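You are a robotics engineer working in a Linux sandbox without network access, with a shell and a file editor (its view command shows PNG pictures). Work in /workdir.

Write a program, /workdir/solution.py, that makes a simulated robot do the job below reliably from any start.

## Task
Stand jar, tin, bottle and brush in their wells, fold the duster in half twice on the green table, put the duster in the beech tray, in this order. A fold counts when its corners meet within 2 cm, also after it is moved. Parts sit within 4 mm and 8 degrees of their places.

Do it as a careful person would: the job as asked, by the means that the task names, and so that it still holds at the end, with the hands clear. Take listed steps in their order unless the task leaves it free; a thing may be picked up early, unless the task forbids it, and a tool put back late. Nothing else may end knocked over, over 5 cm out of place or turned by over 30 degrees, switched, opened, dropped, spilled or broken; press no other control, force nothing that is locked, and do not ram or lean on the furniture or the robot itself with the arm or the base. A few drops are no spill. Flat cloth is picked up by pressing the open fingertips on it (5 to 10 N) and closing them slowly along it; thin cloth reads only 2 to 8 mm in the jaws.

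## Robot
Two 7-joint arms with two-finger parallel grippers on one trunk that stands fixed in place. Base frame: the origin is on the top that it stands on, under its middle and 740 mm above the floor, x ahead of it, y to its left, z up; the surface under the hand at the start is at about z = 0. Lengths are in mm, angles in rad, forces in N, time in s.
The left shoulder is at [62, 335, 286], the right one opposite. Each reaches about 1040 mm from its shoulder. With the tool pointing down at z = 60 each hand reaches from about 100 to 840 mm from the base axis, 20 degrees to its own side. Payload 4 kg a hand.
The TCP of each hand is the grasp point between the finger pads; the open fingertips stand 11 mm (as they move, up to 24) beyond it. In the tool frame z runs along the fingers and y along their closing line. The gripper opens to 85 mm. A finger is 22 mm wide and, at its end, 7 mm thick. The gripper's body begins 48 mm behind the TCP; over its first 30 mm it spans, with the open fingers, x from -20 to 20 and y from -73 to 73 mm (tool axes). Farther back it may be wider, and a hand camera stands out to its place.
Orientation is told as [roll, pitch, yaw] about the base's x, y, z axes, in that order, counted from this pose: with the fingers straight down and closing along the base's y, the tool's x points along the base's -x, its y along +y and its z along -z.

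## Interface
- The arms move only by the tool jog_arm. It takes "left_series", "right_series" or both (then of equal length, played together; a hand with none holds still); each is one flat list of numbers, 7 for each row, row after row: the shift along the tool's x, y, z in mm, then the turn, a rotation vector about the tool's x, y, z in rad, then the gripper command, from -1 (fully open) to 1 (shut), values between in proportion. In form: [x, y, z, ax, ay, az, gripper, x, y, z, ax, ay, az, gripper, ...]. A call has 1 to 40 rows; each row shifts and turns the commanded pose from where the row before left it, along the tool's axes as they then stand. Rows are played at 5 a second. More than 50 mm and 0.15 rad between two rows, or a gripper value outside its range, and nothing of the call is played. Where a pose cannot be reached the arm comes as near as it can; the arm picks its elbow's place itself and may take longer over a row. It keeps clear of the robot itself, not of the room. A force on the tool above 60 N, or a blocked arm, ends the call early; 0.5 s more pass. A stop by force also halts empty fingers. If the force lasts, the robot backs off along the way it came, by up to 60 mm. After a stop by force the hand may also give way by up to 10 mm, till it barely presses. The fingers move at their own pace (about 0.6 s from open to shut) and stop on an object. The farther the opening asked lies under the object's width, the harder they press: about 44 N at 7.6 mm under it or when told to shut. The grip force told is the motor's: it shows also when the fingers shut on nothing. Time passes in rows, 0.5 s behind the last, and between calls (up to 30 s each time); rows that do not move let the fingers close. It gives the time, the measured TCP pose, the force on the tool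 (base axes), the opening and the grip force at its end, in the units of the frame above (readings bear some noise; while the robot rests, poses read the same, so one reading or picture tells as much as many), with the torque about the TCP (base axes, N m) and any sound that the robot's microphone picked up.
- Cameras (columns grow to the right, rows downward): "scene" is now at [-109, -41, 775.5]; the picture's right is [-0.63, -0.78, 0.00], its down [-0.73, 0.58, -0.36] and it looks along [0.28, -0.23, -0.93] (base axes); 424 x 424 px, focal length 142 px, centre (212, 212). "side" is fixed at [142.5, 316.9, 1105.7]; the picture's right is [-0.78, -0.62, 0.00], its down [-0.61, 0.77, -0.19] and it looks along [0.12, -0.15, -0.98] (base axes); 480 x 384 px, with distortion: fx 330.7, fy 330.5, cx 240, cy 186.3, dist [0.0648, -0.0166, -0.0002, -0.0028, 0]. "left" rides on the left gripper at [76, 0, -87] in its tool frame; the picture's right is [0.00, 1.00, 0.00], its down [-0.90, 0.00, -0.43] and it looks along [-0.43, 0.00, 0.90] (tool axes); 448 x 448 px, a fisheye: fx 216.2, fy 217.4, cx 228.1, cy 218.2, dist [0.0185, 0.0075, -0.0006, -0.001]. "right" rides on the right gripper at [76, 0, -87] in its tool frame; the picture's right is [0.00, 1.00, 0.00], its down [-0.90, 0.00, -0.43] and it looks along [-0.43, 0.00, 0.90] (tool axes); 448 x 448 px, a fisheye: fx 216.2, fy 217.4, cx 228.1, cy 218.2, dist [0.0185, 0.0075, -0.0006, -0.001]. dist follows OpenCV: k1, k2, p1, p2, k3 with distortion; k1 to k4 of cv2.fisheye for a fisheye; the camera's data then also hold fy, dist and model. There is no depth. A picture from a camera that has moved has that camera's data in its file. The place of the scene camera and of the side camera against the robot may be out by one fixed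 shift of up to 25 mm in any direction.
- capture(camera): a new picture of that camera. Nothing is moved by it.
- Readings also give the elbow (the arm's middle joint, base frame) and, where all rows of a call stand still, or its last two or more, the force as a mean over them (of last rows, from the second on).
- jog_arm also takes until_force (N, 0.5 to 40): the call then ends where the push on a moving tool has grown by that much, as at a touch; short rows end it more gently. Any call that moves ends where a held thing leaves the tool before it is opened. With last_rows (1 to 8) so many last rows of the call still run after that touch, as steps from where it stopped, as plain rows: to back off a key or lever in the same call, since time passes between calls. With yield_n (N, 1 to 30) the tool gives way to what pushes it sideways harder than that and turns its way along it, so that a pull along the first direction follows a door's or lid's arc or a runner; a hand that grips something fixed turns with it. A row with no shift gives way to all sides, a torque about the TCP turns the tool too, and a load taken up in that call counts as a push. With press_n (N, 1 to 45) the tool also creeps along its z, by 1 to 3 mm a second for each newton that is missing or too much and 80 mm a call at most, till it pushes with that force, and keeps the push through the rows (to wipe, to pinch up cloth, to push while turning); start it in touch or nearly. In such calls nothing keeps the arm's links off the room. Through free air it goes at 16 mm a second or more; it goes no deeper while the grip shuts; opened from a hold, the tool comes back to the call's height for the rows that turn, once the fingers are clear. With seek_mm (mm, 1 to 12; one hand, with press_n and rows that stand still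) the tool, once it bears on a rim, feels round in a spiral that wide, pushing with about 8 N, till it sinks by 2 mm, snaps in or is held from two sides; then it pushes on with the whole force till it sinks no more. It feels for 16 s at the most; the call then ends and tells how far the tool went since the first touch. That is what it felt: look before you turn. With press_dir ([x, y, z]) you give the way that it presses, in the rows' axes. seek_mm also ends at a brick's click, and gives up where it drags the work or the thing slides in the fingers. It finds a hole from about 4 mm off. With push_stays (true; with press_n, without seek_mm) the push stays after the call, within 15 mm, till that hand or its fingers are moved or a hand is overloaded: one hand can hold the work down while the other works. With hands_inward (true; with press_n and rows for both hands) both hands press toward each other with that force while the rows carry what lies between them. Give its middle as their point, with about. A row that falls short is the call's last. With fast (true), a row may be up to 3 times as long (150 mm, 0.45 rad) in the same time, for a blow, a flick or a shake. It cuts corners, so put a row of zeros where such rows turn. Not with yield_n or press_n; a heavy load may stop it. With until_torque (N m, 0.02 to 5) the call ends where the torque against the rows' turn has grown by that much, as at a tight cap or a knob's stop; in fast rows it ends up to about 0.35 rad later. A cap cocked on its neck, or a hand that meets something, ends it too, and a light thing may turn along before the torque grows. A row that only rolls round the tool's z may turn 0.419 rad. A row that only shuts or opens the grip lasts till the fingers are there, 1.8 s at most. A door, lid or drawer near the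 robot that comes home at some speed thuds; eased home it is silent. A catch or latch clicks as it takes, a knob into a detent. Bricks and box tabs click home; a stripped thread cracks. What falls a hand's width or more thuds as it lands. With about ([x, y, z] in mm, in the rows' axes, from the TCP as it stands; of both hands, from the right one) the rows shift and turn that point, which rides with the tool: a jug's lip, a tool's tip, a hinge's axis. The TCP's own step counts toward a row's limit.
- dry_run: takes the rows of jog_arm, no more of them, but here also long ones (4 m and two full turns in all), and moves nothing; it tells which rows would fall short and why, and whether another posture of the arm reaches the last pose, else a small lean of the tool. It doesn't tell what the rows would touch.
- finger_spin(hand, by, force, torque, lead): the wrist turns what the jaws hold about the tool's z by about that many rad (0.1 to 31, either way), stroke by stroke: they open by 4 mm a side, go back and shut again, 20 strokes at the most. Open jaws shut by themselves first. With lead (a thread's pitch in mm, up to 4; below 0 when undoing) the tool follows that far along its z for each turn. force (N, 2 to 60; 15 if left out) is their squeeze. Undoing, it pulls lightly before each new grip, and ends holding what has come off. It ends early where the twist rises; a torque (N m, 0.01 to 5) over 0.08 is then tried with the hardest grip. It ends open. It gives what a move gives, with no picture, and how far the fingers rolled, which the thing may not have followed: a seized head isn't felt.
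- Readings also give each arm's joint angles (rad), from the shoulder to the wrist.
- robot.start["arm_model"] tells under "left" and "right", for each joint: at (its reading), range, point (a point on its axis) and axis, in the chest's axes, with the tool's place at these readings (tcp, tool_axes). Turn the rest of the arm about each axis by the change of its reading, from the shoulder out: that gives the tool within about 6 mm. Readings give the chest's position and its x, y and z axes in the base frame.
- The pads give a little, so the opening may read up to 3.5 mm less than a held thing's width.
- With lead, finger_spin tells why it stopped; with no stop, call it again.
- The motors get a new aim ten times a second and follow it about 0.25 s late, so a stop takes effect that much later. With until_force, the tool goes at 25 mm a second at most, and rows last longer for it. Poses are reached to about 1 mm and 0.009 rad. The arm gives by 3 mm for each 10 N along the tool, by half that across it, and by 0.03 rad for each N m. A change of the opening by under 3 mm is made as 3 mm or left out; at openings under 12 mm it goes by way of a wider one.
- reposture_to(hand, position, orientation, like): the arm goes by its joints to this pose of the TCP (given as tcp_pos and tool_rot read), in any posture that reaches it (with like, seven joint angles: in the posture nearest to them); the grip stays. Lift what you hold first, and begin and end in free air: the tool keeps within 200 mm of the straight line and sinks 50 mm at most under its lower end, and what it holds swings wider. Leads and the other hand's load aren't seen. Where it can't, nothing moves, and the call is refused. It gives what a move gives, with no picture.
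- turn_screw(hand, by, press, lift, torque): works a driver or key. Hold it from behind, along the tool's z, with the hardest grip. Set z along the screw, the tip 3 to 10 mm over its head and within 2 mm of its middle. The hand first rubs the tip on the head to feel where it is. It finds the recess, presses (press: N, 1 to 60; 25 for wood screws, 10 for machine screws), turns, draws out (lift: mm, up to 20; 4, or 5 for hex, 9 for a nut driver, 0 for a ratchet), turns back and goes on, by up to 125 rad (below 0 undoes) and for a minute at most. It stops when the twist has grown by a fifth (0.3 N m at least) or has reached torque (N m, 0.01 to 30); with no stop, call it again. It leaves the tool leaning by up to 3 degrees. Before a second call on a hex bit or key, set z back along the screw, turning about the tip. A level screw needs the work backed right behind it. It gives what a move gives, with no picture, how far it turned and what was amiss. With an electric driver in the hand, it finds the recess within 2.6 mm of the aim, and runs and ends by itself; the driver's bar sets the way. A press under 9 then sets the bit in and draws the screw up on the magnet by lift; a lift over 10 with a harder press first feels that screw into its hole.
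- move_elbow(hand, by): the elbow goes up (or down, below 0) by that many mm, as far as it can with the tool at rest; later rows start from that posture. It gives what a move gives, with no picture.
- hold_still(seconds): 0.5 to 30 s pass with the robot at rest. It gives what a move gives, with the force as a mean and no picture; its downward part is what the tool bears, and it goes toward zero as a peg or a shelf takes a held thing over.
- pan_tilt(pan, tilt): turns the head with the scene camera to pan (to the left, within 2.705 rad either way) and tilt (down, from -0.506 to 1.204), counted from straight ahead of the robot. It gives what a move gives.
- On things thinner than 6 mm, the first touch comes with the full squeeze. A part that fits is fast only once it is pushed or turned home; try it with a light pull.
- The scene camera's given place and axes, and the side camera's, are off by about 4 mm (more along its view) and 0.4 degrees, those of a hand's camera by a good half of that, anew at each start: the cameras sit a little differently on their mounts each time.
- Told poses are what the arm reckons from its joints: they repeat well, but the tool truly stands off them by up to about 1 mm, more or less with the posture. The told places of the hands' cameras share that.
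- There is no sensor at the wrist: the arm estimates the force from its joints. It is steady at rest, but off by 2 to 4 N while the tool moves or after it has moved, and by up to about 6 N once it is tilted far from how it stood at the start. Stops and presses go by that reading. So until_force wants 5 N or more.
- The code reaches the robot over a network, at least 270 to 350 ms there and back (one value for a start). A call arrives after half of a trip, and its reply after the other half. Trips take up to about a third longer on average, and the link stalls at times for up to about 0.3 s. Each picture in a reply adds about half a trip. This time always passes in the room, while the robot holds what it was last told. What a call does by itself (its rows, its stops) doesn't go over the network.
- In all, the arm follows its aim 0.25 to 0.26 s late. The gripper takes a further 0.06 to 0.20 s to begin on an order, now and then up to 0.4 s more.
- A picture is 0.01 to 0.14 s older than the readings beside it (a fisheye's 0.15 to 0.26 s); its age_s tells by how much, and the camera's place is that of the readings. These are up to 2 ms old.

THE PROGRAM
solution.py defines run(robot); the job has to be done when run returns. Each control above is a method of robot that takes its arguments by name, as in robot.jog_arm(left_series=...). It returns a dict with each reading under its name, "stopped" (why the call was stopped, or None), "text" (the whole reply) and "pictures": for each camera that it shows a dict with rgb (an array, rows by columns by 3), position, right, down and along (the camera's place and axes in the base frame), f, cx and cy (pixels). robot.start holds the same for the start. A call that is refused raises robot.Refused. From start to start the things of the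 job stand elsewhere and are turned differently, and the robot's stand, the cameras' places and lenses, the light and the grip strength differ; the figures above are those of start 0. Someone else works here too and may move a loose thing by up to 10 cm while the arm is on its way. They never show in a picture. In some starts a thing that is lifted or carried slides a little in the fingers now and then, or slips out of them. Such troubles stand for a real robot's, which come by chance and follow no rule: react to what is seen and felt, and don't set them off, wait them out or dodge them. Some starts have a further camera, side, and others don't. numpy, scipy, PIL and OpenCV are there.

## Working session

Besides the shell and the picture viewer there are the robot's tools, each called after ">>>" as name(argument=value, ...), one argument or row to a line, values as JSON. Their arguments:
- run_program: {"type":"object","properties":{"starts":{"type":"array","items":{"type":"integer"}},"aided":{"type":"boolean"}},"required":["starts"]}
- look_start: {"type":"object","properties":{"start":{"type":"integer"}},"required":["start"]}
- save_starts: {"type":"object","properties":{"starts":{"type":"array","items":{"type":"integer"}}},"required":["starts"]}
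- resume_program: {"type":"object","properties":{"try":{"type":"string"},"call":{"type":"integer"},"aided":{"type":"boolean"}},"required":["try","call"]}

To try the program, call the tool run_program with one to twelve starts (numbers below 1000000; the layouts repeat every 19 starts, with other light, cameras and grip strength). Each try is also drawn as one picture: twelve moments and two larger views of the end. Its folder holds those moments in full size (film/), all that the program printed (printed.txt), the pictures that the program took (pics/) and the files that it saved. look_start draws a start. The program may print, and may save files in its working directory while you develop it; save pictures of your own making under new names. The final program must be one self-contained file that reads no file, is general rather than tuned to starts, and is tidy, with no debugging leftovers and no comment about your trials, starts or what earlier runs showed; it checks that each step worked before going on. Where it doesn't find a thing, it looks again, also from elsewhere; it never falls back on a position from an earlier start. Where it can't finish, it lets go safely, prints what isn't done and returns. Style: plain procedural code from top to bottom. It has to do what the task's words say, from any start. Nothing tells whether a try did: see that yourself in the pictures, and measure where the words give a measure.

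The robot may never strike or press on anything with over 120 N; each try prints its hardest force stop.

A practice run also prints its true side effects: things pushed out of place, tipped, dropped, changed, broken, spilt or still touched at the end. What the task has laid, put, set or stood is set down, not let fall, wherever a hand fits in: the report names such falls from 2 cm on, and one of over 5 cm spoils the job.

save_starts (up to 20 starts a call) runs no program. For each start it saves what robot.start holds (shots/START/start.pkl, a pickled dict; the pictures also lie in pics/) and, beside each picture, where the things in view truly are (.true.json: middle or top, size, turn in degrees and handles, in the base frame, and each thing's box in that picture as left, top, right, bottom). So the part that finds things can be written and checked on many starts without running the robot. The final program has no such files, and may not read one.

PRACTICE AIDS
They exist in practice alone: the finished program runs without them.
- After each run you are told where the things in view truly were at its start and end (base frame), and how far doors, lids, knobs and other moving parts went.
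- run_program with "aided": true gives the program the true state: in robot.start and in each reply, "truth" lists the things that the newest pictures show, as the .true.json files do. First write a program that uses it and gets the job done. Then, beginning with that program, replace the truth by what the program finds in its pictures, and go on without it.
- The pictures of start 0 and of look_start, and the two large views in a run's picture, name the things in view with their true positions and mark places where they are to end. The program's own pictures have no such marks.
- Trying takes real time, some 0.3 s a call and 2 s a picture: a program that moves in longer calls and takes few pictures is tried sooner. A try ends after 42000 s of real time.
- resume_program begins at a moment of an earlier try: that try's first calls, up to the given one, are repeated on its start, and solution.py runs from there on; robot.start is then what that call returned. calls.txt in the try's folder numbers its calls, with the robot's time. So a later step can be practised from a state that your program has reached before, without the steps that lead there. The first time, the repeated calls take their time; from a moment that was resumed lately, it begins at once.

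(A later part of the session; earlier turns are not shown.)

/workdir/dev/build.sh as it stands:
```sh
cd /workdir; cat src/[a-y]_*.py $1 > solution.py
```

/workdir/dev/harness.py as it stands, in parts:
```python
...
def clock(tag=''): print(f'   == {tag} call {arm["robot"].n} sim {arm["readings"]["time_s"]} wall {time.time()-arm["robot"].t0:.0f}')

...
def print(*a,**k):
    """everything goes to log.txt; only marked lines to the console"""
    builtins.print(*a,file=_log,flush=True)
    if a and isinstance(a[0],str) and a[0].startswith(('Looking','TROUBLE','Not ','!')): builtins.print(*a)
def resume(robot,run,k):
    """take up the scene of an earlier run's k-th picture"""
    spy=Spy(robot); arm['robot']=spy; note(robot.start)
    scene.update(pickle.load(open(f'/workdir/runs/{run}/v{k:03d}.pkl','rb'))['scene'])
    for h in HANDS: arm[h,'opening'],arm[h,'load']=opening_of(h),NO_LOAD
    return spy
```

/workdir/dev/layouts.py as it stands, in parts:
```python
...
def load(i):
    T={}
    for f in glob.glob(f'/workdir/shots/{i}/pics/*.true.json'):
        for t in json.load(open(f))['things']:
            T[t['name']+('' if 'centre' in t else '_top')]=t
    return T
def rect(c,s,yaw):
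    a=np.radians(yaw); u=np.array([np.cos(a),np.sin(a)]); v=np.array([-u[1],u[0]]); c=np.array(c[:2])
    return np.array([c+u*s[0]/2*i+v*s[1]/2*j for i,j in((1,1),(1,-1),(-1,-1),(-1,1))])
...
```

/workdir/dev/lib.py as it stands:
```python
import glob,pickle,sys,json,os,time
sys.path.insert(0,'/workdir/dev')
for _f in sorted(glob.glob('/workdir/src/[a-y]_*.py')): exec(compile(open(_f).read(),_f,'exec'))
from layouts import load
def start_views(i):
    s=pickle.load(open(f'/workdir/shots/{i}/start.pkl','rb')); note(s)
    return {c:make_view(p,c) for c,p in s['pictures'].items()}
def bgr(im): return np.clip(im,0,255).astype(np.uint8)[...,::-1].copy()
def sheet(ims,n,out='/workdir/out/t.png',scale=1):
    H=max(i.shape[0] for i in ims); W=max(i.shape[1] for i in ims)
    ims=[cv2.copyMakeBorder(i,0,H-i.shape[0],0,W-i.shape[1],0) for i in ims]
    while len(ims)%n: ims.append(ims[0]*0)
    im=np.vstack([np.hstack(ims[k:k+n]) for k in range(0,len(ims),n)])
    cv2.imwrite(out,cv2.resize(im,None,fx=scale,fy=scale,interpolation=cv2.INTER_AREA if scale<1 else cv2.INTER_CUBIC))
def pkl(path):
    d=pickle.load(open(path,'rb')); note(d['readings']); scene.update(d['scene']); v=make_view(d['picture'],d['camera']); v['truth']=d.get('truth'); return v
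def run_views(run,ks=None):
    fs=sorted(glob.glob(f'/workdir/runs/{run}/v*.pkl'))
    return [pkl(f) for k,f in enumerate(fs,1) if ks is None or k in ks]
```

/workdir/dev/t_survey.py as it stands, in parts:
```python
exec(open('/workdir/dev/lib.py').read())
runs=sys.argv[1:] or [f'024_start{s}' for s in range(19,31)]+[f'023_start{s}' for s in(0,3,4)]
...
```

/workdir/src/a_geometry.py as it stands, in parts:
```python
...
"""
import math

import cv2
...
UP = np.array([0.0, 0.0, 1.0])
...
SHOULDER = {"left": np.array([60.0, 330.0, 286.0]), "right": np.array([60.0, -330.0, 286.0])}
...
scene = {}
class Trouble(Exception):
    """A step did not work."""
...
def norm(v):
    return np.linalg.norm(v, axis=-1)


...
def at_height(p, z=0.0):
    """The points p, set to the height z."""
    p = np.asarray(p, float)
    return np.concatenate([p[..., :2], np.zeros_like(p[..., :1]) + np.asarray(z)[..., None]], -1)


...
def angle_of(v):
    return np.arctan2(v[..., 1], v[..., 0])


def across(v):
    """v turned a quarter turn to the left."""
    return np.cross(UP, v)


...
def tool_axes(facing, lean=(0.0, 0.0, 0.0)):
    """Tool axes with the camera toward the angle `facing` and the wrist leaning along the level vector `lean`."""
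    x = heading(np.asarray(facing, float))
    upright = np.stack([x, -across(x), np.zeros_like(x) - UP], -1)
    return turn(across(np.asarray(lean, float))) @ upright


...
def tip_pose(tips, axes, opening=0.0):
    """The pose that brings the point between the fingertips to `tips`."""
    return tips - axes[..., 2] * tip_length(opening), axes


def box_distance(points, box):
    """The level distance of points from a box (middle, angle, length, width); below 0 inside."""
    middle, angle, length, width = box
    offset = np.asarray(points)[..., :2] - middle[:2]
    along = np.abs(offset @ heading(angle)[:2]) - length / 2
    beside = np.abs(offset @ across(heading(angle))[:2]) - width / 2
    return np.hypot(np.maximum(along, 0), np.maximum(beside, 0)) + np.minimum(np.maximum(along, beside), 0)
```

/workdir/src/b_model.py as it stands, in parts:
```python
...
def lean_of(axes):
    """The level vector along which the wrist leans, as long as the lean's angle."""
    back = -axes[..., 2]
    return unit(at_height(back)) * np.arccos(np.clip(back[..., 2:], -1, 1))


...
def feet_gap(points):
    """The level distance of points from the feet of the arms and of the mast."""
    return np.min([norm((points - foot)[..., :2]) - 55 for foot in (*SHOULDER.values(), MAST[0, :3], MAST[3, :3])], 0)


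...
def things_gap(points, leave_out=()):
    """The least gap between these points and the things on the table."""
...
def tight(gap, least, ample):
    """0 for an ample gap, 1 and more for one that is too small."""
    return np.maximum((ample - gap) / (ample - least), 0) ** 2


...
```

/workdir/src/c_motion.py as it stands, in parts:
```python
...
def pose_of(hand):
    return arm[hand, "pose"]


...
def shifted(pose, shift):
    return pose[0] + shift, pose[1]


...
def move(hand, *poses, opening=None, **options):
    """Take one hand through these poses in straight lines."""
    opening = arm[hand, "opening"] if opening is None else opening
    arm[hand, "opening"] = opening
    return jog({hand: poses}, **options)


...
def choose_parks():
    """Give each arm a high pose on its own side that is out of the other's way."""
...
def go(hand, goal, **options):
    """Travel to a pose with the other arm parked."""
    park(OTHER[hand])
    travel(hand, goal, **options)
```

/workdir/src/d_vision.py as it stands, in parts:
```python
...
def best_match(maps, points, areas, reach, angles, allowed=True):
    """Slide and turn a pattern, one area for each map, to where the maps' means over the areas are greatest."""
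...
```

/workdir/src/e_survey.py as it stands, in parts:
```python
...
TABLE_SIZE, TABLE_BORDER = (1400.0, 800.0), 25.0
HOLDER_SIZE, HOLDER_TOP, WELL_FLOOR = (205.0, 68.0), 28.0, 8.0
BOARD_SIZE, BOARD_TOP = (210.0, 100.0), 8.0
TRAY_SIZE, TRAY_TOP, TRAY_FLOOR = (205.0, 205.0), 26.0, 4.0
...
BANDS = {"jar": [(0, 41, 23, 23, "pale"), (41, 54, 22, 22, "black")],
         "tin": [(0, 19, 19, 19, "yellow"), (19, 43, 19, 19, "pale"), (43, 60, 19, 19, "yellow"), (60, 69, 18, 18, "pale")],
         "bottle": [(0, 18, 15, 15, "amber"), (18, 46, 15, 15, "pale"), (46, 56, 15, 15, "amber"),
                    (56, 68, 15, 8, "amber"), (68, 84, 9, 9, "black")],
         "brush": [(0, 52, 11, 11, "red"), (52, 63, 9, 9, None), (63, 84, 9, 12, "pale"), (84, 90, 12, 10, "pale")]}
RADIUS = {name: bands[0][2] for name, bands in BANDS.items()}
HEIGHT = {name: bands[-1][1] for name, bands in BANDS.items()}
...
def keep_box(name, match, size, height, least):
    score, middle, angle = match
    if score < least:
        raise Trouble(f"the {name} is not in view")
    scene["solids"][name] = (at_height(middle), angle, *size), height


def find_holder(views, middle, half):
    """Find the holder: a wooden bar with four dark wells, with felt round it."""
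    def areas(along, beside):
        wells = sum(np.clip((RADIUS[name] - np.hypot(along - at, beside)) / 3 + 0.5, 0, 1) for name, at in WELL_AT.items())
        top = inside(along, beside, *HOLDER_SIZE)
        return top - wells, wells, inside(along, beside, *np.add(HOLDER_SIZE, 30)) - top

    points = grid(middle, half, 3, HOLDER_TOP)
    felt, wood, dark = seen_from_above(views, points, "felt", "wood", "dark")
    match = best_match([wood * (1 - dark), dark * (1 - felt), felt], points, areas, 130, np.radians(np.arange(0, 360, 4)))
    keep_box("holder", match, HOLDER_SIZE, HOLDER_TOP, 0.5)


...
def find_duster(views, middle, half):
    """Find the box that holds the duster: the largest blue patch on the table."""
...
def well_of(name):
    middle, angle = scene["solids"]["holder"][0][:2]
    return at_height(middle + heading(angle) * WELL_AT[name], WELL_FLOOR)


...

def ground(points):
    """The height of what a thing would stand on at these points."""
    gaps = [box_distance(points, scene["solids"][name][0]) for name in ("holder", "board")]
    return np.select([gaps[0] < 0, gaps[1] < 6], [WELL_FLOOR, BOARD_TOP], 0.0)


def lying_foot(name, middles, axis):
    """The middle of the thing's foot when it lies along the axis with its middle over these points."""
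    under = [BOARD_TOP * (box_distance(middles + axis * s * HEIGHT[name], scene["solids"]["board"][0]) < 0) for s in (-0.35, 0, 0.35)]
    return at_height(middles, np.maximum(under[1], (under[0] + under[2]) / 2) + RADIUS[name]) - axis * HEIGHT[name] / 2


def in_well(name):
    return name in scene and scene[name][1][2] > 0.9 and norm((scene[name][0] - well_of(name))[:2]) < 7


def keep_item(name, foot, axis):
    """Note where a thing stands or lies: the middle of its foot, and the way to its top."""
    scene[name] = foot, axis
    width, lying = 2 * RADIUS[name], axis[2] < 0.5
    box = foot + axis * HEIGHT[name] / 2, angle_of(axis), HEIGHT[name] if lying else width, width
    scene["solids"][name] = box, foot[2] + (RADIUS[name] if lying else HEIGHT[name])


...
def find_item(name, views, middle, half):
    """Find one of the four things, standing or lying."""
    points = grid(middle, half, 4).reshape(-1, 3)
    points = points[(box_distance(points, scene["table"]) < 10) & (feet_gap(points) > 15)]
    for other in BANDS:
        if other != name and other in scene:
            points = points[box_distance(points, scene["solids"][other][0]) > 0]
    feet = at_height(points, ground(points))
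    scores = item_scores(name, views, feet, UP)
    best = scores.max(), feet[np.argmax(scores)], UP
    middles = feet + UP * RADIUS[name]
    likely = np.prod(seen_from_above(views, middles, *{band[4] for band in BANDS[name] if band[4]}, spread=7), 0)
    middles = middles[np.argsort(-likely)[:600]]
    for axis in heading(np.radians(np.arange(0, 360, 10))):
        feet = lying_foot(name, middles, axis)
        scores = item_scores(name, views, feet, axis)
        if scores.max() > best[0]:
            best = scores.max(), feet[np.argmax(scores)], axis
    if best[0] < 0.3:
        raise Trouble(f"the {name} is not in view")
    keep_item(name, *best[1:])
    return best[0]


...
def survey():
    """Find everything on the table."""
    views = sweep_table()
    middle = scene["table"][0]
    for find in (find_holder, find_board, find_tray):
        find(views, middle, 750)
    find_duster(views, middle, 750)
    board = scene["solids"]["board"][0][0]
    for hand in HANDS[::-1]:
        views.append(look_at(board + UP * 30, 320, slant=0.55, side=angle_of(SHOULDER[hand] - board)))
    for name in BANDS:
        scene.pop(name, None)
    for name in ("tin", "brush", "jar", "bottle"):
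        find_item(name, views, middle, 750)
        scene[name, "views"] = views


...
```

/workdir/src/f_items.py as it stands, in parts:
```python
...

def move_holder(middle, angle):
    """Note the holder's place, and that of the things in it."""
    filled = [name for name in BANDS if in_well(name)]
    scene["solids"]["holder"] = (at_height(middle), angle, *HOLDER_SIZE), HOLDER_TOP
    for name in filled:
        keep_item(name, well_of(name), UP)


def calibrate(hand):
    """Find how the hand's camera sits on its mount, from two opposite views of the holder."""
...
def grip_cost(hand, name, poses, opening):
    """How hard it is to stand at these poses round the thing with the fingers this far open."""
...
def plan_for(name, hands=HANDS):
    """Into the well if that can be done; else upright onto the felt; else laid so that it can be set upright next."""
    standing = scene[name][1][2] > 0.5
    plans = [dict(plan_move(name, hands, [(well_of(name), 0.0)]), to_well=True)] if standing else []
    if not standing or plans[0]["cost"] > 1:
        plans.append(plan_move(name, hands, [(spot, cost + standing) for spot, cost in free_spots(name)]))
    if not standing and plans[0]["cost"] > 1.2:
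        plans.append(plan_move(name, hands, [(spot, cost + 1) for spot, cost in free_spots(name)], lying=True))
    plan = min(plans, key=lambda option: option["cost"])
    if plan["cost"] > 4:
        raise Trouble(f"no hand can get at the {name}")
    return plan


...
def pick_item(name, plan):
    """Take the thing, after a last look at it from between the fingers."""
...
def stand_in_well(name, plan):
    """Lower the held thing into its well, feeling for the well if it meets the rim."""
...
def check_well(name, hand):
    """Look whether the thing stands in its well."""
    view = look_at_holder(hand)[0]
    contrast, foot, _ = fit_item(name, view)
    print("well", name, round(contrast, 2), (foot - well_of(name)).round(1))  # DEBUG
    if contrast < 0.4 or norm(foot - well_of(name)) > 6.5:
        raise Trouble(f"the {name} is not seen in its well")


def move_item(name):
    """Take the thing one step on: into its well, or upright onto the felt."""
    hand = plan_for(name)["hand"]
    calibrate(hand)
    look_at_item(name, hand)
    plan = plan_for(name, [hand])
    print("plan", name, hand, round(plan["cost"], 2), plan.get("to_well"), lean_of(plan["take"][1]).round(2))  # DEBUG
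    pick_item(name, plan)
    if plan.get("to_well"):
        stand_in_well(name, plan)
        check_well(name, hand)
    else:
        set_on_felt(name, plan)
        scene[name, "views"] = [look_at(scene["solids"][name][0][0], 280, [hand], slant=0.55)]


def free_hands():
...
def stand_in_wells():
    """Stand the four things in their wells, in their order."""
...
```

```bash
cd /workdir; cat > dev/sub.py <<'E'
def sub(f,a,b):
    f='/workdir/src/'+f
    s=open(f).read(); assert s.count(a)==1,(f,a,s.count(a)); open(f,'w').write(s.replace(a,b))
E
python - <<'E'
exec(open('/workdir/dev/sub.py').read())
sub('e_survey.py','''    match = best_match([wood * (1 - dark), dark * (1 - felt), felt], points, areas, 130, np.radians(np.arange(0, 360, 4)))
    keep_box("holder", match, HOLDER_SIZE, HOLDER_TOP, 0.5)
''','''    filled = any(in_well(name) for name in BANDS)
    angles = scene["solids"]["holder"][0][1] + np.radians(np.arange(-40, 41, 4)) if filled else np.radians(np.arange(0, 360, 4))
    score, middle, angle = best_match([wood * (1 - dark), dark * (1 - felt), felt], points, areas, 130, angles)
    if score < (0.4 if filled else 0.5):
        raise Trouble("the holder is not in view")
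    move_holder(middle, angle)
''')
mh='''def move_holder(middle, angle):
    """Note the holder's place, and that of the things in it."""
    filled = [name for name in BANDS if in_well(name)]
    scene["solids"]["holder"] = (at_height(middle), angle, *HOLDER_SIZE), HOLDER_TOP
    for name in filled:
        keep_item(name, well_of(name), UP)


'''
sub('f_items.py',mh,'')
sub('e_survey.py','def find_holder(',mh+'def find_holder(')
sub('e_survey.py','''def ground(points):
    """The height of what a thing would stand on at these points."""
    gaps = [box_distance(points, scene["solids"][name][0]) for name in ("holder", "board")]
    return np.select([gaps[0] < 0, gaps[1] < 6], [WELL_FLOOR, BOARD_TOP], 0.0)
''','''def ground(points, margin=0.0):
    """The height of what a thing would rest on at these points, leaving the wells aside."""
    under = [box_distance(points, scene["solids"][name][0]) < margin for name in ("holder", "board", "tray")]
    return np.select(under, [HOLDER_TOP, BOARD_TOP, TRAY_FLOOR], 0.0)
''')
sub('e_survey.py','''    under = [BOARD_TOP * (box_distance(middles + axis * s * HEIGHT[name], scene["solids"]["board"][0]) < 0) for s in (-0.35, 0, 0.35)]
''','''    under = [ground(middles + axis * s * HEIGHT[name]) for s in (-0.35, 0, 0.35)]
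''')
sub('e_survey.py','''    feet = at_height(points, ground(points))
''','''    feet = at_height(points, np.where(norm((points - well_of(name))[:, :2]) < 12, WELL_FLOOR, ground(points, 6.0)))
''')
sub('e_survey.py','''    for name in BANDS:
        scene.pop(name, None)
    for name in ("tin", "brush", "jar", "bottle"):
        find_item''','''    loose = [name for name in ("tin", "brush", "jar", "bottle") if not in_well(name)]
    for name in loose:
        scene.pop(name, None)
    for name in loose:
        find_item''')
sub('e_survey.py','''    for find in (find_holder, find_board, find_tray):
        find(views, middle, 750)
    find_duster(views, middle, 750)
''','''    for find in (find_holder, find_board, find_tray, find_duster):
        find(views, middle, 750)
''')
sub('f_items.py','''    plan = min(plans, key=lambda option: option["cost"])
    if plan["cost"] > 4:
        raise Trouble(f"no hand can get at the {name}")
    return plan
''','''    return min(plans, key=lambda option: option["cost"])


def nudge_item(name, hand):
    """Push a lying thing along its axis, with shut fingers, until there is room round it."""
    foot, axis = scene[name]
    middle, options = foot + axis * HEIGHT[name] / 2, []
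    for way, aside, length in itertools.product((axis, -axis), (-5, 0, 5), range(30, 181, 15)):
        first = at_height(middle - way * (HEIGHT[name] / 2 + 18) + across(way) * aside, BOARD_TOP + 4)
        tips = first + way * np.linspace(0, length + 18, 10)[:, None]
        end = middle + way * (length + np.linspace(-0.5, 0.5, 5)[:, None] * HEIGHT[name])
        room = min(things_gap(at_height(end, HOLDER_TOP / 2), (name,)), feet_gap(end).min() - 60, -box_distance(end, scene["table"]).max())
        for quarter in range(4):
            poses = tip_pose(tips, tool_axes(np.full(len(tips), angle_of(way) + quarter * np.pi / 2)), 8.0)
            cost = grip_cost(hand, name, poses, 8.0).max() + tight(room - RADIUS[name], 15, 30) + length / 300 + abs(aside) / 50
            options.append((cost, list(zip(*poses))))
    cost, poses = min(options, key=lambda option: option[0])
    print("nudge", name, round(cost, 2), poses[0][0].round(), poses[-1][0].round())  # DEBUG
    if cost > 4 or axis[2] > 0.5:
        raise Trouble(f"no hand can get at the {name}")
    go(hand, shifted(poses[0], UP * 90), opening=8.0)
    if move(hand, poses[0], until_force=8):
        move(hand, poses[-1], until_force=8)
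    move(hand, shifted(pose_of(hand), UP * 110))
    scene["surveyed"] = False
''')
sub('f_items.py','''    print("plan", name, hand, round(plan["cost"], 2), plan.get("to_well"), lean_of(plan["take"][1]).round(2))  # DEBUG
    pick_item(name, plan)
    if plan.get("to_well"):
        stand_in_well(name, plan)
        check_well(name, hand)
    else:
        set_on_felt''','''    print("plan", name, hand, round(plan["cost"], 2), plan.get("to_well"), lean_of(plan["take"][1]).round(2))  # DEBUG
    if plan["cost"] > 4:
        nudge_item(name, hand)
    elif plan.get("to_well"):
        pick_item(name, plan)
        stand_in_well(name, plan)
        check_well(name, hand)
    else:
        pick_item(name, plan)
        set_on_felt''')
sub('f_items.py','''    """Take the thing one step on: into its well, or upright onto the felt."""''','''    """Take the thing one step on: into its well, upright onto the felt, or out of a tight place."""''')
sub('f_items.py','''        raise Trouble(f"the {name} is not seen in its well")''','''        del scene[name]
        raise Trouble(f"the {name} is not seen in its well")''')
sub('a_geometry.py','import math\n','import itertools\nimport math\n')
E
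cat > dev/x4.py <<'E'
def run(robot):
    import glob
    resume(robot,'027_start36',len(glob.glob('/workdir/runs/027_start36/v*.pkl'))).quiet=True
    scene['surveyed']=False
    try: stand_in_wells()
    except Trouble as t: print('TROUBLE',t)
    clock()
    for l in open('log.txt'): builtins.print(l.rstrip()[:200])
E
sed -n 28,36p runs/027_start36/calls.txt
sh dev/build.sh "dev/harness.py dev/x4.py"
```

```text
28 93.0 s jog_arm
29 94.8 s jog_arm
30 101.7 s jog_arm
31 103.5 s jog_arm
32 105.1 s jog_arm
33 108.1 s jog_arm
34 108.5 s capture
35 111.7 s jog_arm
36 112.0 s capture
```

>>> resume_program(
  try="027_start36",
  call=33,
)

```text
start 36: the program ran to its end; ended at 383 s after 114 calls; force stops 0; side effects: none; picture: runs/029_start36/film.png
truly, at the start (base frame, mm): oak holder middle [278.0, 169.0, 14.0], turned 98.0 degrees; beeswax jar middle [402.0, 336.0, 27.0], turned -117.0 degrees; polish tin middle [478.0, 134.0, 43.0], turned -93.0 degrees; oil bottle middle [414.0, 95.0, 50.0], turned -146.0 degrees; stubby brush middle [362.0, 177.0, 45.0], turned -1.0 degrees; duster middle [140.0, 771.0, 24.0], its own corners [[81.0, 776.0, 1.0], [164.0, 864.0, 1.0], [203.0, 836.0, 1.0], [162.0, 642.0, 1.0]], 22% lying open; green table top [165.0, 260.0, 0.0], turned 90.0 degrees; beech tray top [410.0, 760.0, 4.0], turned 86.0 degrees; polish board middle [449.0, 177.0, 4.0], turned 86.0 degrees
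truly, at the end (base frame, mm): oak holder middle [277.0, 169.0, 14.0], turned 98.0 degrees; beeswax jar middle [286.0, 100.0, 35.0], turned -144.0 degrees; polish tin middle [279.0, 157.0, 43.0], turned -39.0 degrees; oil bottle middle [272.0, 204.0, 50.0], turned -92.0 degrees; stubby brush middle [266.0, 247.0, 53.0], turned 52.0 degrees; duster middle [140.0, 771.0, 24.0], its own corners [[81.0, 776.0, 1.0], [164.0, 864.0, 1.0], [203.0, 836.0, 1.0], [162.0, 642.0, 1.0]], 22% lying open; green table top [165.0, 260.0, 0.0], turned 90.0 degrees; beech tray top [410.0, 760.0, 4.0], turned 86.0 degrees; polish board middle [449.0, 176.0, 4.0], turned 86.0 degrees
top jar 0.94 1.71 [316.2 288.4  23. ] [ 0.3  -0.95  0.  ]
plan jar left 9.36 None [-0.12  0.38  0.  ]
nudge jar 1.53 [335. 247.  36.] [306. 336.  36.]
top jar 0.88 1.6 [286.9 377.3  23. ] [ 0.31 -0.95  0.  ]
plan jar left 0.14 None [ 0.22 -0.67  0.  ]
near jar 0.86 1.4 [-2.2  0.2  0. ]
held jar 45.3 36.9
stood 0.8
top jar 0.92 0.91 [358.5 443.5  27. ] [0. 0. 1.]
plan jar left 0.0 True [-0. -0.  0.]
near jar 0.87 1.42 [-0.4 -0.9  0. ]
held jar 45.9 36.9
over jar 1.54 [ 3.1  0.9 28. ]
holder 1.8 [ 2.5  0.3 -0. ]
over jar 1.57 [ 0.8  0.6 28. ]
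down 8.5 [-0.2, 2.0, 1.7]
holder 1.73 [ 0.   0.2 -0.3]
well jar 1.29 [-1.  3.  0.]
holder 1.72 [-2.   2.6 -2.3]
holder 1.73 [ 0.2 -6.8 -2.8]
mount right [  1.5   3.2  -2.6 276.8 169.8]
top tin 0.71 1.35 [477.6 133.5  42.5] [0. 0. 1.]
plan tin right 0.02 True [-0. -0.  0.]
near tin 0.68 1.35 [-0.2 -0.6  0. ]
held tin 37.5 36.6
over tin 1.42 [ 0.2  0.5 28. ]
down 7.0 [0.7, -1.6, 2.6]
holder 1.67 [0.  0.3 0.3]
well tin 1.59 [-0.6  0.8  0. ]
top bottle 0.7 1.32 [413.3  93.5  50. ] [0. 0. 1.]
plan bottle right 0.1 True [-0. -0.  0.]
near bottle 0.8 1.22 [ 0.1 -0.5  0. ]
held bottle 29.7 37.3
over bottle 1.46 [ 0.2  0.7 28. ]
down 8.5 [0.8, -0.5, 1.2]
holder 1.57 [-0.1 -0.2  0.7]
well bottle 1.3 [0.2 0.1 0. ]
top brush 0.81 1.78 [360.9 177.1  45. ] [0. 0. 1.]
plan brush right 0.15 True [-0. -0.  0.]
near brush 0.84 1.31 [ 1.  -0.4  0. ]
held brush 21.6 37.2
over brush 1.25 [-0.9  1.9 28. ]
down 8.3 [0.1, 0.0, 1.9]
holder 1.37 [ 0.  -0.9  0.6]
well brush 1.15 [-0.3 -0.6  0. ]
   ==  call 114 sim 382.0 wall 273
```

```bash
cd /workdir; sed -n 95,236p dev/base.py; for k in 13 15 17 18; do echo "--- e$k"; cat dev/e$k.py; done
```

```text
    N=Rot.from_rotvec(-lean).as_matrix()@M
    return np.array([b,np.linalg.norm(v),p[2],lean[0],lean[1],math.atan2(N[1,0],N[0,0])])
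def unpolar(h,c):
    p=np.array([BASE[h][0]+c[1]*math.cos(c[0]),BASE[h][1]+c[1]*math.sin(c[0]),c[2]])
    return p,Rz(c[0])@Rot.from_rotvec([c[3],c[4],0]).as_matrix()@Rz(c[5]+np.pi)@R0
def arc(h,A,B,n=None,step=45):
    a,b=polar(h,*A),polar(h,*B)
    if n is None:
        P=[unpolar(h,a+(b-a)*k/20) for k in range(21)]
        n=max(1,math.ceil(20*max(max(np.linalg.norm(u[0]-v[0])/step,Rot.from_matrix(u[1]@v[1].T).magnitude()/0.14) for u,v in zip(P,P[1:]))))
    return [unpolar(h,a+(b-a)*k/n) for k in range(1,n+1)]
def travel(h,p,R,step=45,grip=None,**k):
    if grip is not None: S['grip'][h]=grip
    r=play({h:arc(h,pose(h),(np.array(p,float),R),step=step)},**k)
    e=np.linalg.norm(meas(h)[0]-p)
    if e>3: print('   SHORT',h,e); show(h)
    return r
def hand(h,p,close,lean=None,flip=False):
    """tool closing along horizontal angle `close`, leaning about the closing axis to keep the wrist in reach"""
    p=np.array(p,float); best=None
    for c in(close,close+np.pi):
        for t in ([lean] if lean is not None else np.arange(-0.8,0.81,0.05)):
            R=Rz(c-np.pi/2)@Ry(t if c==close else -t)@R0
            q,d=ik(h,p,R)
            cost=abs(t)+max(0,290-d)*.05+max(0,d-690)*.05+max(0,abs(polar(h,p,R)[5])-2.4)*5+.05*abs(polar(h,p,R)[5])
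            if best is None or cost<best[0]: best=(cost,R)
    return best[1]
def settle(h,p,R):
    q,_=ik(h,np.array(p,float),R); S['cmd'].pop(h,None)
    return call('reposture_to',hand=h,position=[float(v) for v in p],orientation=[float(v) for v in rpy_of(R)],like=[float(v) for v in q])
def gcmd(w): return float(np.clip(1-2*w/85,-1,1))
def tip(w): return 24.-13*(w/85.)**2.3
def looking(pos,target,up=(0,0,1)):
    """tool pose whose camera stands at pos and looks at target; picture's up is `up`"""
    a=unit(np.array(target,float)-pos); r=unit(np.cross(a,up)); d=np.cross(a,r)
    C=np.array([[0,1,0],[-.9024,0,-.4308],[-.4308,0,.9024]]).T
    R=np.stack([r,d,a],1)@C.T
    R=Rot.from_matrix(R).as_matrix()
    return np.array(pos,float)-R@[76,0,-87],R
def overhead(h,c,z=330):
    best=None
    for sp in np.arange(-2.4,2.41,0.4):
      for t in np.arange(-0.5,0.51,0.1):
        v=np.array(c[:2])-BASE[h][:2]; b=math.atan2(v[1],v[0])
        R=Rz(b)@Ry(t)@Rz(sp+np.pi)@R0
        cam=R@[76,0,-87]; p=np.array([c[0]-cam[0],c[1]-cam[1],z])
        q,d=ik(h,p,R)
        cost=abs(t)+max(0,300-d)*.05+max(0,d-700)*.05+.03*abs(polar(h,p,R)[5]-polar(h,*pose(h))[5])+max(0,abs(polar(h,p,R)[5])-2.5)*5
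        if best is None or cost<best[0]: best=(cost,p,R)
    return best[1:]
def corners(): return np.array(truth('duster')['own_corners'])
def cloth():
    d=truth('duster'); print('   cloth',d['own_corners'],d['lies_open'],d['top_z'])
def pinch(h,xy,close,w=40,depth=2.,z=0.,lean=None,W=None):
    R=hand(h,[xy[0],xy[1],20],close,lean); zt=R[:,2]; P=np.array([xy[0],xy[1],z+11*abs(R[2,0])])
    travel(h,P-zt*tip(w)+[0,0,70],R,grip=gcmd(w))
    p=P-zt*tip(w)
    play({h:interp(*pose(h),p+[0,0,8],R,2)+interp(p+[0,0,8],R,p-[0,0,depth],R,2)}); show(h)
    W=W or [w*.66,w*.35,0]
    play({h:[(P-zt*tip(v)+[0,0,-depth],R) for v in W]},{h:[gcmd(v) for v in W]}); show(h)
    return R
def look(h='left',z=260,tag=None):
    travel(h,*overhead(h,truth('duster')['centre'],z)); p=snap(h,tag); cloth(); return p
def tipmove(h,xy,z,R=None,step=30):
    R=pose(h)[1] if R is None else R
    return move(h,np.array([xy[0],xy[1],z])-R[:,2]*24,R,step=step)
def release(h,w=30,up=60):
    p,R=pose(h)
    play({h:[(p,R),(p+[0,0,up/2],R),(p+[0,0,up],R)]},{h:[gcmd(w)]*3})
def resume(robot):
    init(robot); r=call('hold_still',seconds=0.5)
    S['grip']={h:(1. if r[h+'_opening']<9 else gcmd(r[h+'_opening'])) for h in('left','right')}

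def project(cam,P):
    v=np.asarray(P,float)-cam['position']; x,y,z=v@cam['right'],v@cam['down'],v@cam['along']
    if cam.get('model')=='fisheye':
        r=np.hypot(x,y)+1e-9; t=np.arctan2(r,z); k=cam['dist']; t2=t*t
        d=t*(1+t2*(k[0]+t2*(k[1]+t2*(k[2]+t2*k[3]))))/r
        return np.stack([cam['f']*x*d+cam['cx'],cam['fy']*y*d+cam['cy']],-1)
    return np.stack([cam['f']*x/z+cam['cx'],cam.get('fy',cam['f'])*y/z+cam['cy']],-1)
def ortho(cam,c,half=300,res=1.,z=0.):
    g=np.arange(half,-half,-res); X,Y=np.meshgrid(g+c[0],g+c[1],indexing='ij')
    uv=project(cam,np.stack([X,Y,X*0+z],-1)).astype(np.float32)
    return cv2.remap(cam['rgb'],uv[...,0],uv[...,1],cv2.INTER_CUBIC)
def save_ortho(cam,name):
    t=truth('duster'); c=np.round(np.array(t['centre'][:2])/50)*50; im=ortho(cam,c)[:,:,::-1].copy()
    for k,q in enumerate(t['own_corners']):
        u=(int(300-(q[1]-c[1])),int(300-(q[0]-c[0]))); cv2.circle(im,u,3,(0,0,255),-1); cv2.putText(im,str(k),u,0,.5,(0,0,255),2)
    for k in range(-250,251,50):
        cv2.putText(im,str(int(c[0]+k)),(0,304-k),0,.4,(0,255,255),1); cv2.putText(im,str(int(c[1]+k)),(290-k,595),0,.4,(0,255,255),1)
    cv2.imwrite(name+'.png',im)
def look(h='left',z=280,tag=None):
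    travel(h,*overhead(h,truth('duster')['centre'],z)); p=snap(h,tag); cloth(); S['k']=S.get('k',0)+1; save_ortho(p,f"o{S['k']:02d}"); return p

def leaned(h,P,yaw,lo=290,hi=690,ext=24):
    """pose with fingertips at P, upright yaw `yaw`, leaning radially no more than reach needs"""
    P=np.array(P,float); v=P[:2]-BASE[h][:2]; b=math.atan2(v[1],v[0]); r=np.linalg.norm(v); dz=P[2]-286; L=L3+ext
    ts=np.linspace(-1.2,1.4,261); d=np.hypot(r-L*np.sin(ts),dz+L*np.cos(ts))
    t=ts[np.argmin(np.abs(ts)+np.maximum(0,lo-d)+np.maximum(0,d-hi))]
    R=Rz(b)@Ry(-t)@Rz(yaw-b)@R0
    return P-R[:,2]*ext,R
def tips(h): p,R=pose(h); return p+24*R[:,2]
def yaw_of(h): c=polar(h,*pose(h)); return c[0]+c[5]+np.pi
def carry(T,step=30,**k):
    """T: hand -> list of fingertip way points (x,y,z[,yaw])"""
    paths={h:[] for h in T}; cur={h:np.append(tips(h),yaw_of(h)) for h in T}; last={h:pose(h) for h in T}
    for i in range(len(next(iter(T.values())))):
        nx={h:np.append(T[h][i],cur[h][3])[:4] for h in T}
        for h in T: nx[h][3]=cur[h][3]+wrap(nx[h][3]-cur[h][3])
        n=max(max(1,math.ceil(np.linalg.norm((nx[h]-cur[h])[:3])/step),math.ceil(abs(nx[h][3]-cur[h][3])/.12)) for h in T)
        for j in range(1,n+1):
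            G={}
            for h in T: w=cur[h]+(nx[h]-cur[h])*j/n; G[h]=leaned(h,w[:3],w[3])
            m=max(nsteps(*last[h],*G[h],48) for h in T)
            for h in T: paths[h]+=interp(*last[h],*G[h],m); last[h]=G[h]
        cur=nx
    return play(paths,**k)
def pinch(h,xy,close,w=40,depth=0.,z=0.,lean=None,bias=(0,0),n=3):
    R=hand(h,[xy[0],xy[1],20],close,lean); zt=R[:,2]; P=np.array([xy[0],xy[1],z])+R[:,0]*11*np.sign(R[2,0])*min(1,abs(R[2,0])*8)
    travel(h,P-zt*tip(w)+[0,0,70],R,grip=gcmd(w))
    p=P-zt*tip(w); B=np.array([bias[0],bias[1],0.])
    play({h:interp(*pose(h),p+[0,0,10],R,2)+interp(p+[0,0,10],R,p-[0,0,depth],R,2)}); show(h)
    W=[w*.7,w*.4,0,0]
    r=play({h:[(P-zt*tip(v)+[0,0,-depth]+B*(1-v/w),R) for v in W]},{h:[gcmd(v) for v in W]}); show(h)
    print([l for l in r['text'].split('\n') if not l.startswith(('left_','right_','chest','head'))])
    return R
Z=np.array([0,0,1.])
def flat(p): return np.array([p[0],p[1],0.])
def ang(v): return math.atan2(v[1],v[0])
def letgo(hs,w=30,up=70):
    P={h:pose(h) for h in hs}
    play({h:[P[h]]+[(P[h][0]+Z*z,P[h][1]) for z in(2,up/3,up*2/3,up)] for h in hs},{h:[gcmd(w)]*5 for h in hs})
def gaps():
    C=corners(); print('   gaps',{f'{i}{j}':round(float(np.linalg.norm(C[i]-C[j]))) for i in range(4) for j in range(i)})
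def slide(hs,offs,step=25,**k):
    P0={h:pose(h) for h in hs}; paths={h:[] for h in hs}; cur=np.zeros(3)
    for o in offs:
        m=max(1,math.ceil(np.linalg.norm(o-cur)/step))
        for j in range(1,m+1):
            for h in hs: paths[h].append((P0[h][0]+cur+(o-cur)*j/m,P0[h][1]))
        cur=np.array(o,float)
    return play(paths,**k)
--- e13
def run(robot):
    resume(robot)
    snap('left'); C=corners()
    e=unit(flat(C[0]-C[1])); n=np.array([e[1],-e[0],0]); print(n)
    travel('left',[430,520,250],down(np.pi))
    pinch('left',((C[0]+C[3])/2-e*16)[:2],ang(n),w=36); cloth()
    pinch('right',((C[0]+C[3])/2-e*294)[:2],ang(n),w=36); cloth()
    t={h:flat(tips(h)) for h in BASE}
    carry({h:[t[h]+Z*60,t[h]-n*40+Z*140,t[h]-n*100+Z*180] for h in t},step=25); cloth(); snap('left'); snap('scene')
    carry({h:[t[h]+n*s+Z*z for s,z in((-70,155),(0,125),(70,70),(130,25),(155,10))] for h in t},step=20); cloth(); snap('left'); snap('right')
    letgo(list(BASE)); cloth(); gaps()
    travel('right',[300,-60,330],down(np.pi))
    look(z=220)
--- e15
def run(robot):
    resume(robot)
    for w,depth,inset in((40,2.5,14),(56,1.5,14),(40,5,14),(70,3,14)):
        snap('left'); C=corners()
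        e=unit(flat(C[0]-C[1])); n=np.array([e[1],-e[0],0])
        c=flat(C.mean(0))+n*inset
        print('TEST',w,depth,inset)
        pinch('left',c[:2],ang(e),w=w,depth=depth); cloth()
        t={h:flat(tips(h)) for h in ['left']}
        carry({h:[t[h]+Z*45] for h in t},step=25); cloth(); snap('left')
        carry({h:[t[h]+Z*8] for h in t},step=25)
        letgo(list(t)); cloth(); gaps()
    look(z=180)
--- e17
def tool(P,x,lean,ext=24):
    """fingertips at P, camera side along horizontal x, wrist leaning toward x by lean"""
    R=Rz(ang(x))@Ry(lean)@Rz(np.pi)@R0
    return np.array(P,float)-R[:,2]*ext,R
def pinch2(h,P,x,lean,w=40,depth=2.5,bias=np.zeros(3)):
    P=flat(P)+Z*11*abs(math.sin(lean))
    travel(h,*tool(P+Z*70,x,lean,tip(w)),grip=gcmd(w))
    a=tool(P+Z*10,x,lean,tip(w)); b=tool(P-Z*depth,x,lean,tip(w))
    play({h:interp(*pose(h),*a,2)+interp(*a,*b,2)}); show(h)
    W=[w*.7,w*.4,0,0]
    play({h:[tool(P-Z*depth*(.4+.6*v/w)+bias*(1-v/w),x,lean,tip(v)) for v in W]},{h:[gcmd(v) for v in W]}); show(h)
def run(robot):
    resume(robot)
    snap('left'); C=corners()
    e=unit(flat(C[0]-C[1])); n=np.array([e[1],-e[0],0]); print(n)
    travel('right',[400,-500,330],down(np.pi))
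    INS=60
    a=flat(C[0]+C[3])/2+n*INS-e*13; b=flat(C[1]+C[2])/2+n*INS+e*13
    pinch2('left',a,e,.45,w=36); cloth()
    path=[]
    for s in np.linspace(0,1,21)[1:]:
        th=np.pi*s
        path.append(tool((a+b)/2+(a-b)/2*math.cos(th)+Z*(115*math.sin(th)+5+12*s),e,.45-1.25*min(1,s*1.2)))
    play({'left':path[:16]}); cloth(); snap('left')
    play({'left':path[16:]}); cloth(); gaps(); snap('left'); snap('scene'); show('left')
    p,R=pose('left')
    play({'left':[(p,R),(p-e*10,R),(p-e*25+Z*10,R),(p-e*40+Z*40,R),(p-e*40+Z*80,R)]},{'left':[gcmd(30)]*5}); cloth(); gaps()
    look(z=180)
--- e18
def run(robot):
    init(robot)
    def camlook(h,pos,target,up=(0,0,1)):
        p,R=looking(np.array(pos,float),target,up); settle(h,p,R); show(h); return snap(h)
    settle('left',[450,150,250],down(np.pi))
    for k,(yaw,w) in enumerate(((np.pi,85),(np.pi,40),(np.pi/2,40),(np.pi/2,85))):
        travel('left',[450,150,250],down(yaw),grip=gcmd(w)); grip('left',gcmd(w),3)
        if k==0: camlook('right',[450,-130,350],[450,150,350],up=(0,0,-1))
        snap('right',f'g{k}'); show('left')
    # self-collision limits
    travel('left',[450,200,150],down(-np.pi/2),grip=1)
    settle('right',[450,-200,150],down(np.pi/2))
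    for yl,yr in((-1,1),(-1,-1),(1,-1),(2,2)):
        travel('left',[450,200,150],down(yl*np.pi/2)); travel('right',[450,-200,150],down(yr*np.pi/2))
        P={h:[(np.array([450,s*(d/2),150.]),pose(h)[1]) for d in range(300,90,-10)] for h,s in(('left',1),('right',-1))}
        r=call('dry_run',**{h+'_series':rows_for(h,P[h],[1]*21) for h in P}); print(yl,yr,r['text'][:600]); print({k:v for k,v in r.items() if k!='text'})
```

```bash
cd /workdir; cat dev/layouts.py | head -14; python - <<'E'
import sys; sys.path.insert(0,'/workdir/dev')
from layouts import load
for i in range(19):
    T=load(i)
    print(i,{k:(v if not isinstance(v,dict) else [round(x) for x in (v.get('centre') or v.get('top'))[:2]]+[v.get('turn_deg',v.get('turn'))]) for k,v in T.items() if any(s in k for s in('table','tray','holder','board','duster'))})
E
```

```text
import pickle,json,glob,sys,numpy as np,cv2
def load(i):
    T={}
    for f in glob.glob(f'/workdir/shots/{i}/pics/*.true.json'):
        for t in json.load(open(f))['things']:
            T[t['name']+('' if 'centre' in t else '_top')]=t
    return T
def rect(c,s,yaw):
    a=np.radians(yaw); u=np.array([np.cos(a),np.sin(a)]); v=np.array([-u[1],u[0]]); c=np.array(c[:2])
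    return np.array([c+u*s[0]/2*i+v*s[1]/2*j for i,j in((1,1),(1,-1),(-1,-1),(-1,1))])
if __name__=='__main__':
    ims=[]
    for i in range(19):
        T=load(i); k=0.28
0 {'oak holder': [177, 73, None], 'duster': [434, 460, None], 'green table_top': [88, 138, None], 'beech tray_top': [647, 341, None], 'beech tray': [647, 341, None], 'polish board': [230, -117, None]}
1 {'oak holder': [326, -272, None], 'duster': [265, 373, None], 'green table_top': [215, -190, None], 'beech tray_top': [463, 300, None], 'beech tray': [463, 300, None], 'polish board': [479, -272, None]}
2 {'oak holder': [260, 60, None], 'duster': [151, 599, None], 'green table_top': [165, 110, None], 'beech tray_top': [426, 533, None], 'beech tray': [426, 533, None], 'polish board': [445, 30, None]}
3 {'oak holder': [223, 172, None], 'duster': [172, 727, None], 'green table_top': [115, 210, None], 'beech tray_top': [375, 719, None], 'polish board': [395, 130, None], 'beech tray': [375, 719, None]}
4 {'oak holder': [187, -29, None], 'duster': [113, 668, None], 'green table_top': [65, 160, None], 'beech tray_top': [326, 701, None], 'polish board': [345, 80, None], 'beech tray': [326, 701, None]}
5 {'oak holder': [272, 97, None], 'duster': [217, 718, None], 'green table_top': [165, 210, None], 'beech tray_top': [390, 714, None], 'beech tray': [390, 714, None], 'polish board': [441, 125, None]}
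6 {'oak holder': [306, 8, None], 'duster': [209, 551, None], 'green table_top': [215, 10, None], 'beech tray_top': [439, 595, None], 'polish board': [481, -70, None], 'beech tray': [439, 595, None]}
7 {'oak holder': [109, 128, None], 'duster': [62, 687, None], 'green table_top': [15, 110, None], 'beech tray_top': [280, 555, None], 'beech tray': [280, 555, None], 'polish board': [289, 24, None]}
8 {'oak holder': [203, 170, None], 'duster': [136, 725, None], 'green table_top': [115, 210, None], 'beech tray_top': [362, 788, None], 'polish board': [395, 130, None], 'beech tray': [362, 788, None]}
9 {'oak holder': [246, 18, None], 'duster': [639, 600, None], 'green table_top': [230, 209, None], 'beech tray_top': [736, 378, None], 'polish board': [371, -46, None], 'beech tray': [736, 378, None]}
10 {'oak holder': [293, 153, None], 'duster': [190, 670, None], 'green table_top': [165, 210, None], 'beech tray_top': [425, 692, None], 'beech tray': [425, 692, None], 'polish board': [444, 139, None]}
11 {'oak holder': [202, 147, None], 'duster': [140, 775, None], 'green table_top': [115, 260, None], 'beech tray_top': [399, 795, None], 'polish board': [389, 184, None], 'beech tray': [399, 795, None]}
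12 {'oak holder': [233, 132, None], 'duster': [92, 748, None], 'green table_top': [115, 210, None], 'beech tray_top': [386, 747, None], 'polish board': [380, 149, None], 'beech tray': [386, 747, None]}
13 {'oak holder': [175, 33, None], 'duster': [106, 713, None], 'green table_top': [65, 160, None], 'beech tray_top': [331, 608, None], 'polish board': [345, 80, None], 'beech tray': [331, 608, None]}
14 {'oak holder': [111, 64, None], 'duster': [-6, 765, None], 'green table_top': [15, 210, None], 'beech tray_top': [263, 720, None], 'polish board': [295, 130, None], 'beech tray': [263, 720, None]}
15 {'oak holder': [134, 60, None], 'duster': [507, 472, None], 'green table_top': [88, 138, None], 'beech tray_top': [637, 301, None], 'beech tray': [637, 301, None], 'polish board': [231, -119, None]}
16 {'oak holder': [323, 73, None], 'duster': [609, 586, None], 'green table_top': [194, 173, None], 'beech tray_top': [774, 367, None], 'polish board': [332, -81, None]}
17 {'oak holder': [278, 169, None], 'duster': [140, 771, None], 'green table_top': [165, 260, None], 'beech tray_top': [410, 760, None], 'polish board': [449, 177, None], 'beech tray': [410, 760, None]}
18 {'oak holder': [276, 70, None], 'duster': [200, 723, None], 'green table_top': [165, 160, None], 'beech tray_top': [408, 691, None], 'polish board': [436, 84, None], 'beech tray': [408, 691, None]}
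```

```bash
cd /workdir; cat > /tmp/lay.py <<'E'
exec(open('/workdir/dev/lib.py').read())
from layouts import rect
T=load(0); print(T['duster']); print(T['beech tray'])
def true_scene(i):
    T=load(i); S={}
    def yaw(t): return math.radians([v for k,v in t.items() if 'deg' in k or 'turn' in k or 'yaw' in k][0])
    t=T['green table_top']; scene['table']=at_height(np.array(t['top'],float)),yaw(t),*TABLE_SIZE
    for n,k,size,h in(('holder','oak holder',HOLDER_SIZE,HOLDER_TOP),('board','polish board',BOARD_SIZE,BOARD_TOP),('tray','beech tray',TRAY_SIZE,TRAY_TOP)):
        t=T.get(k) or T[k+'_top']; S[n]=(at_height(np.array(t.get('centre') or t['top'],float)),yaw(t),*size),h
    scene['solids']=S
    for n in BANDS: keep_item(n,well_of(n),UP)
    choose_parks()
    return T
def plot(k=0.22):
    im=np.zeros((int(1500*k),int(1900*k),3),np.uint8)
    P=lambda p:(int((1100-p[1])*k),int((1000-p[0])*k))
    def box(b,c): cv2.polylines(im,[np.array([P(q) for q in rect(b[0],b[2:],math.degrees(b[1]))])],True,c,1)
    box(scene['table'],(0,160,0))
    for n,(b,h) in scene['solids'].items(): box(b,(0,200,255) if n!='board' else (180,180,180))
    for f in (*SHOULDER.values(),(0,0)): cv2.circle(im,P(f),int(50*k),(255,255,255),-1)
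    return im,P,box
if __name__=='__main__':
    ims=[]
    for i in range(19):
        T=true_scene(i); im,P,box=plot(0.17); cv2.circle(im,P(T['duster']['centre']),14,(255,100,0),-1); cv2.putText(im,str(i),(5,15),0,.6,(255,255,255)); ims.append(im)
    sheet(ims,5)
E
python /tmp/lay.py; sed -e '2,3d' -e "/^if __name__/,\$d" /tmp/lay.py | sed '1a from layouts import rect' > dev/lay.py
```

```text
{'name': 'duster', 'centre': [434.0, 460.0, 25.0], 'corners': [[527.0, 482.0, 1.0], [470.0, 556.0, 4.0], [360.0, 450.0, 15.0], [381.0, 369.0, 7.0]], 'top_z': 74.0, 'own_corners': [[389.0, 485.0, 1.0], [495.0, 543.0, 7.0], [527.0, 482.0, 1.0], [379.0, 440.0, 1.0]], 'lies_open': 0.17, 'box': [189, 91, 316, 201]}
{'name': 'beech tray', 'centre': [647.0, 341.0, 13.0], 'size': [205.0, 205.0, 26.0], 'yaw': 63.0, 'tilt': 0, 'foot_top_z': [0.0, 26.0], 'box': [127, 192, 261, 316]}
```

View /workdir/out/t.png

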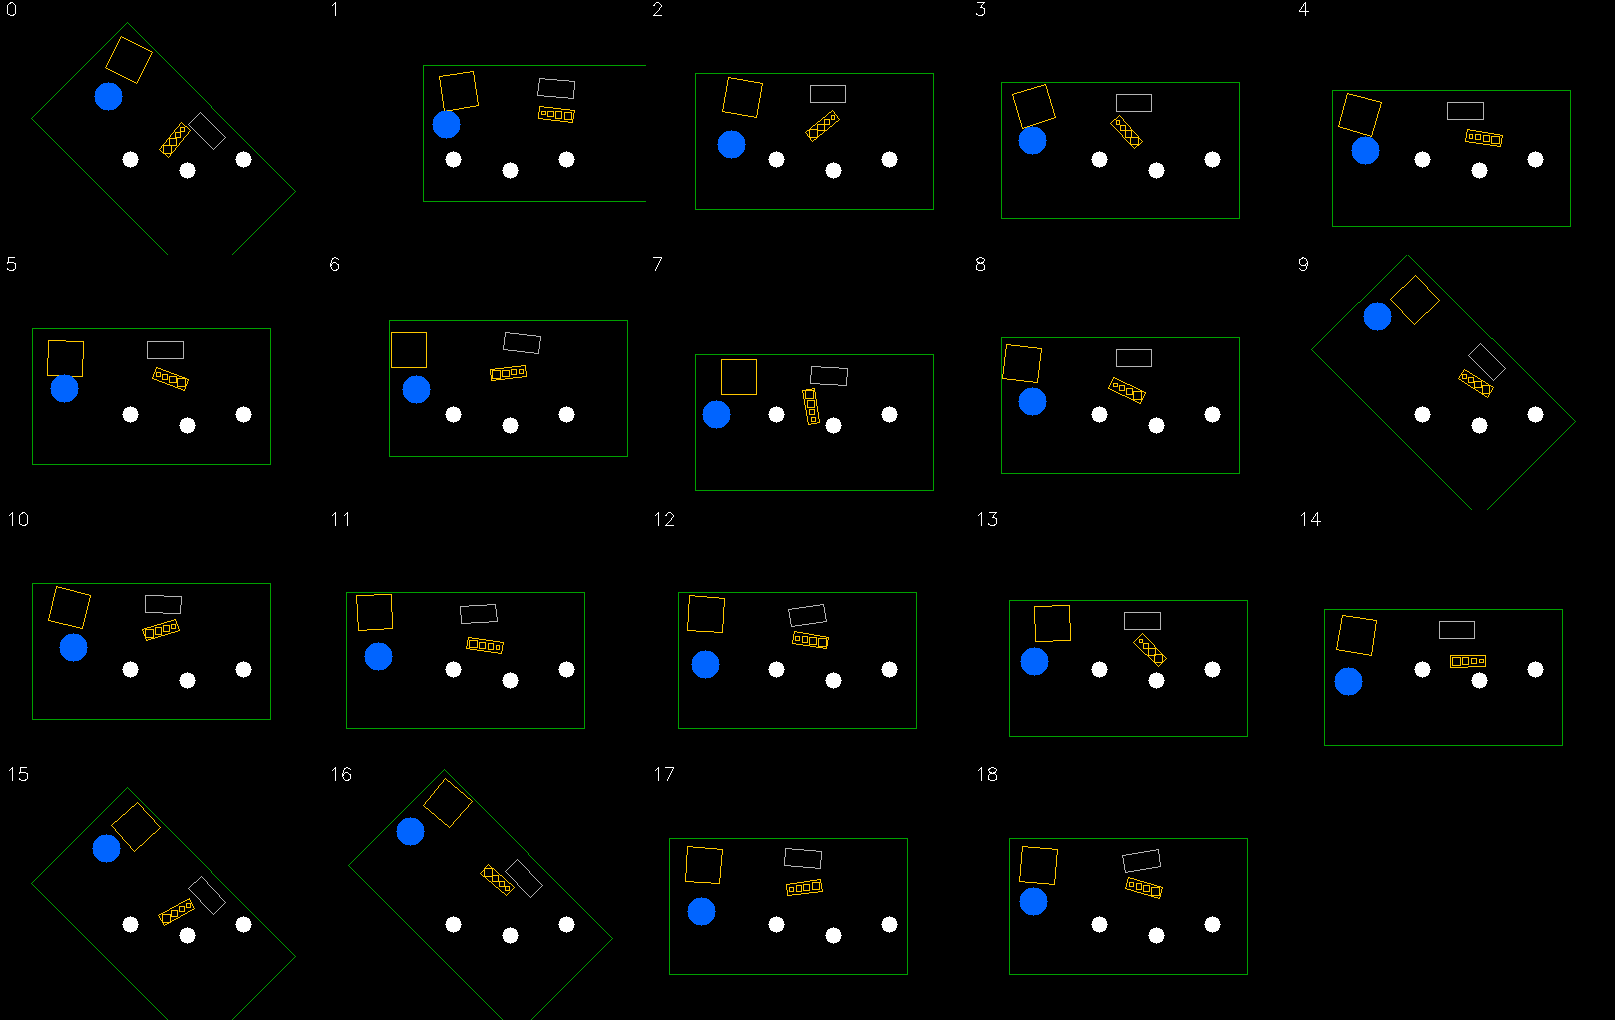

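```bash
cd /workdir; ls runs/0[01]*/o0*.png runs/02[0-3]*/o0*.png 2>/dev/null | tr '\n' ' '; python - <<'E'
exec(open('/workdir/dev/lib.py').read())
fs=sorted(glob.glob('runs/0[012]*/o0*.png'))
sheet([cv2.imread(f) for f in fs[:20]],5,scale=0.55)
E
```

```text
runs/008_start9/o01.png runs/008_start9/o02.png runs/009_start9/o01.png runs/010_start9/o01.png runs/011_start9/o01.png runs/013_start9/o01.png runs/014_start9/o01.png runs/015_start9/o01.png runs/016_start9/o01.png runs/017_start9/o01.png runs/018_start9/o01.png runs/019_start9/o01.png runs/020_start9/o01.png runs/021_start9/o01.png 
```

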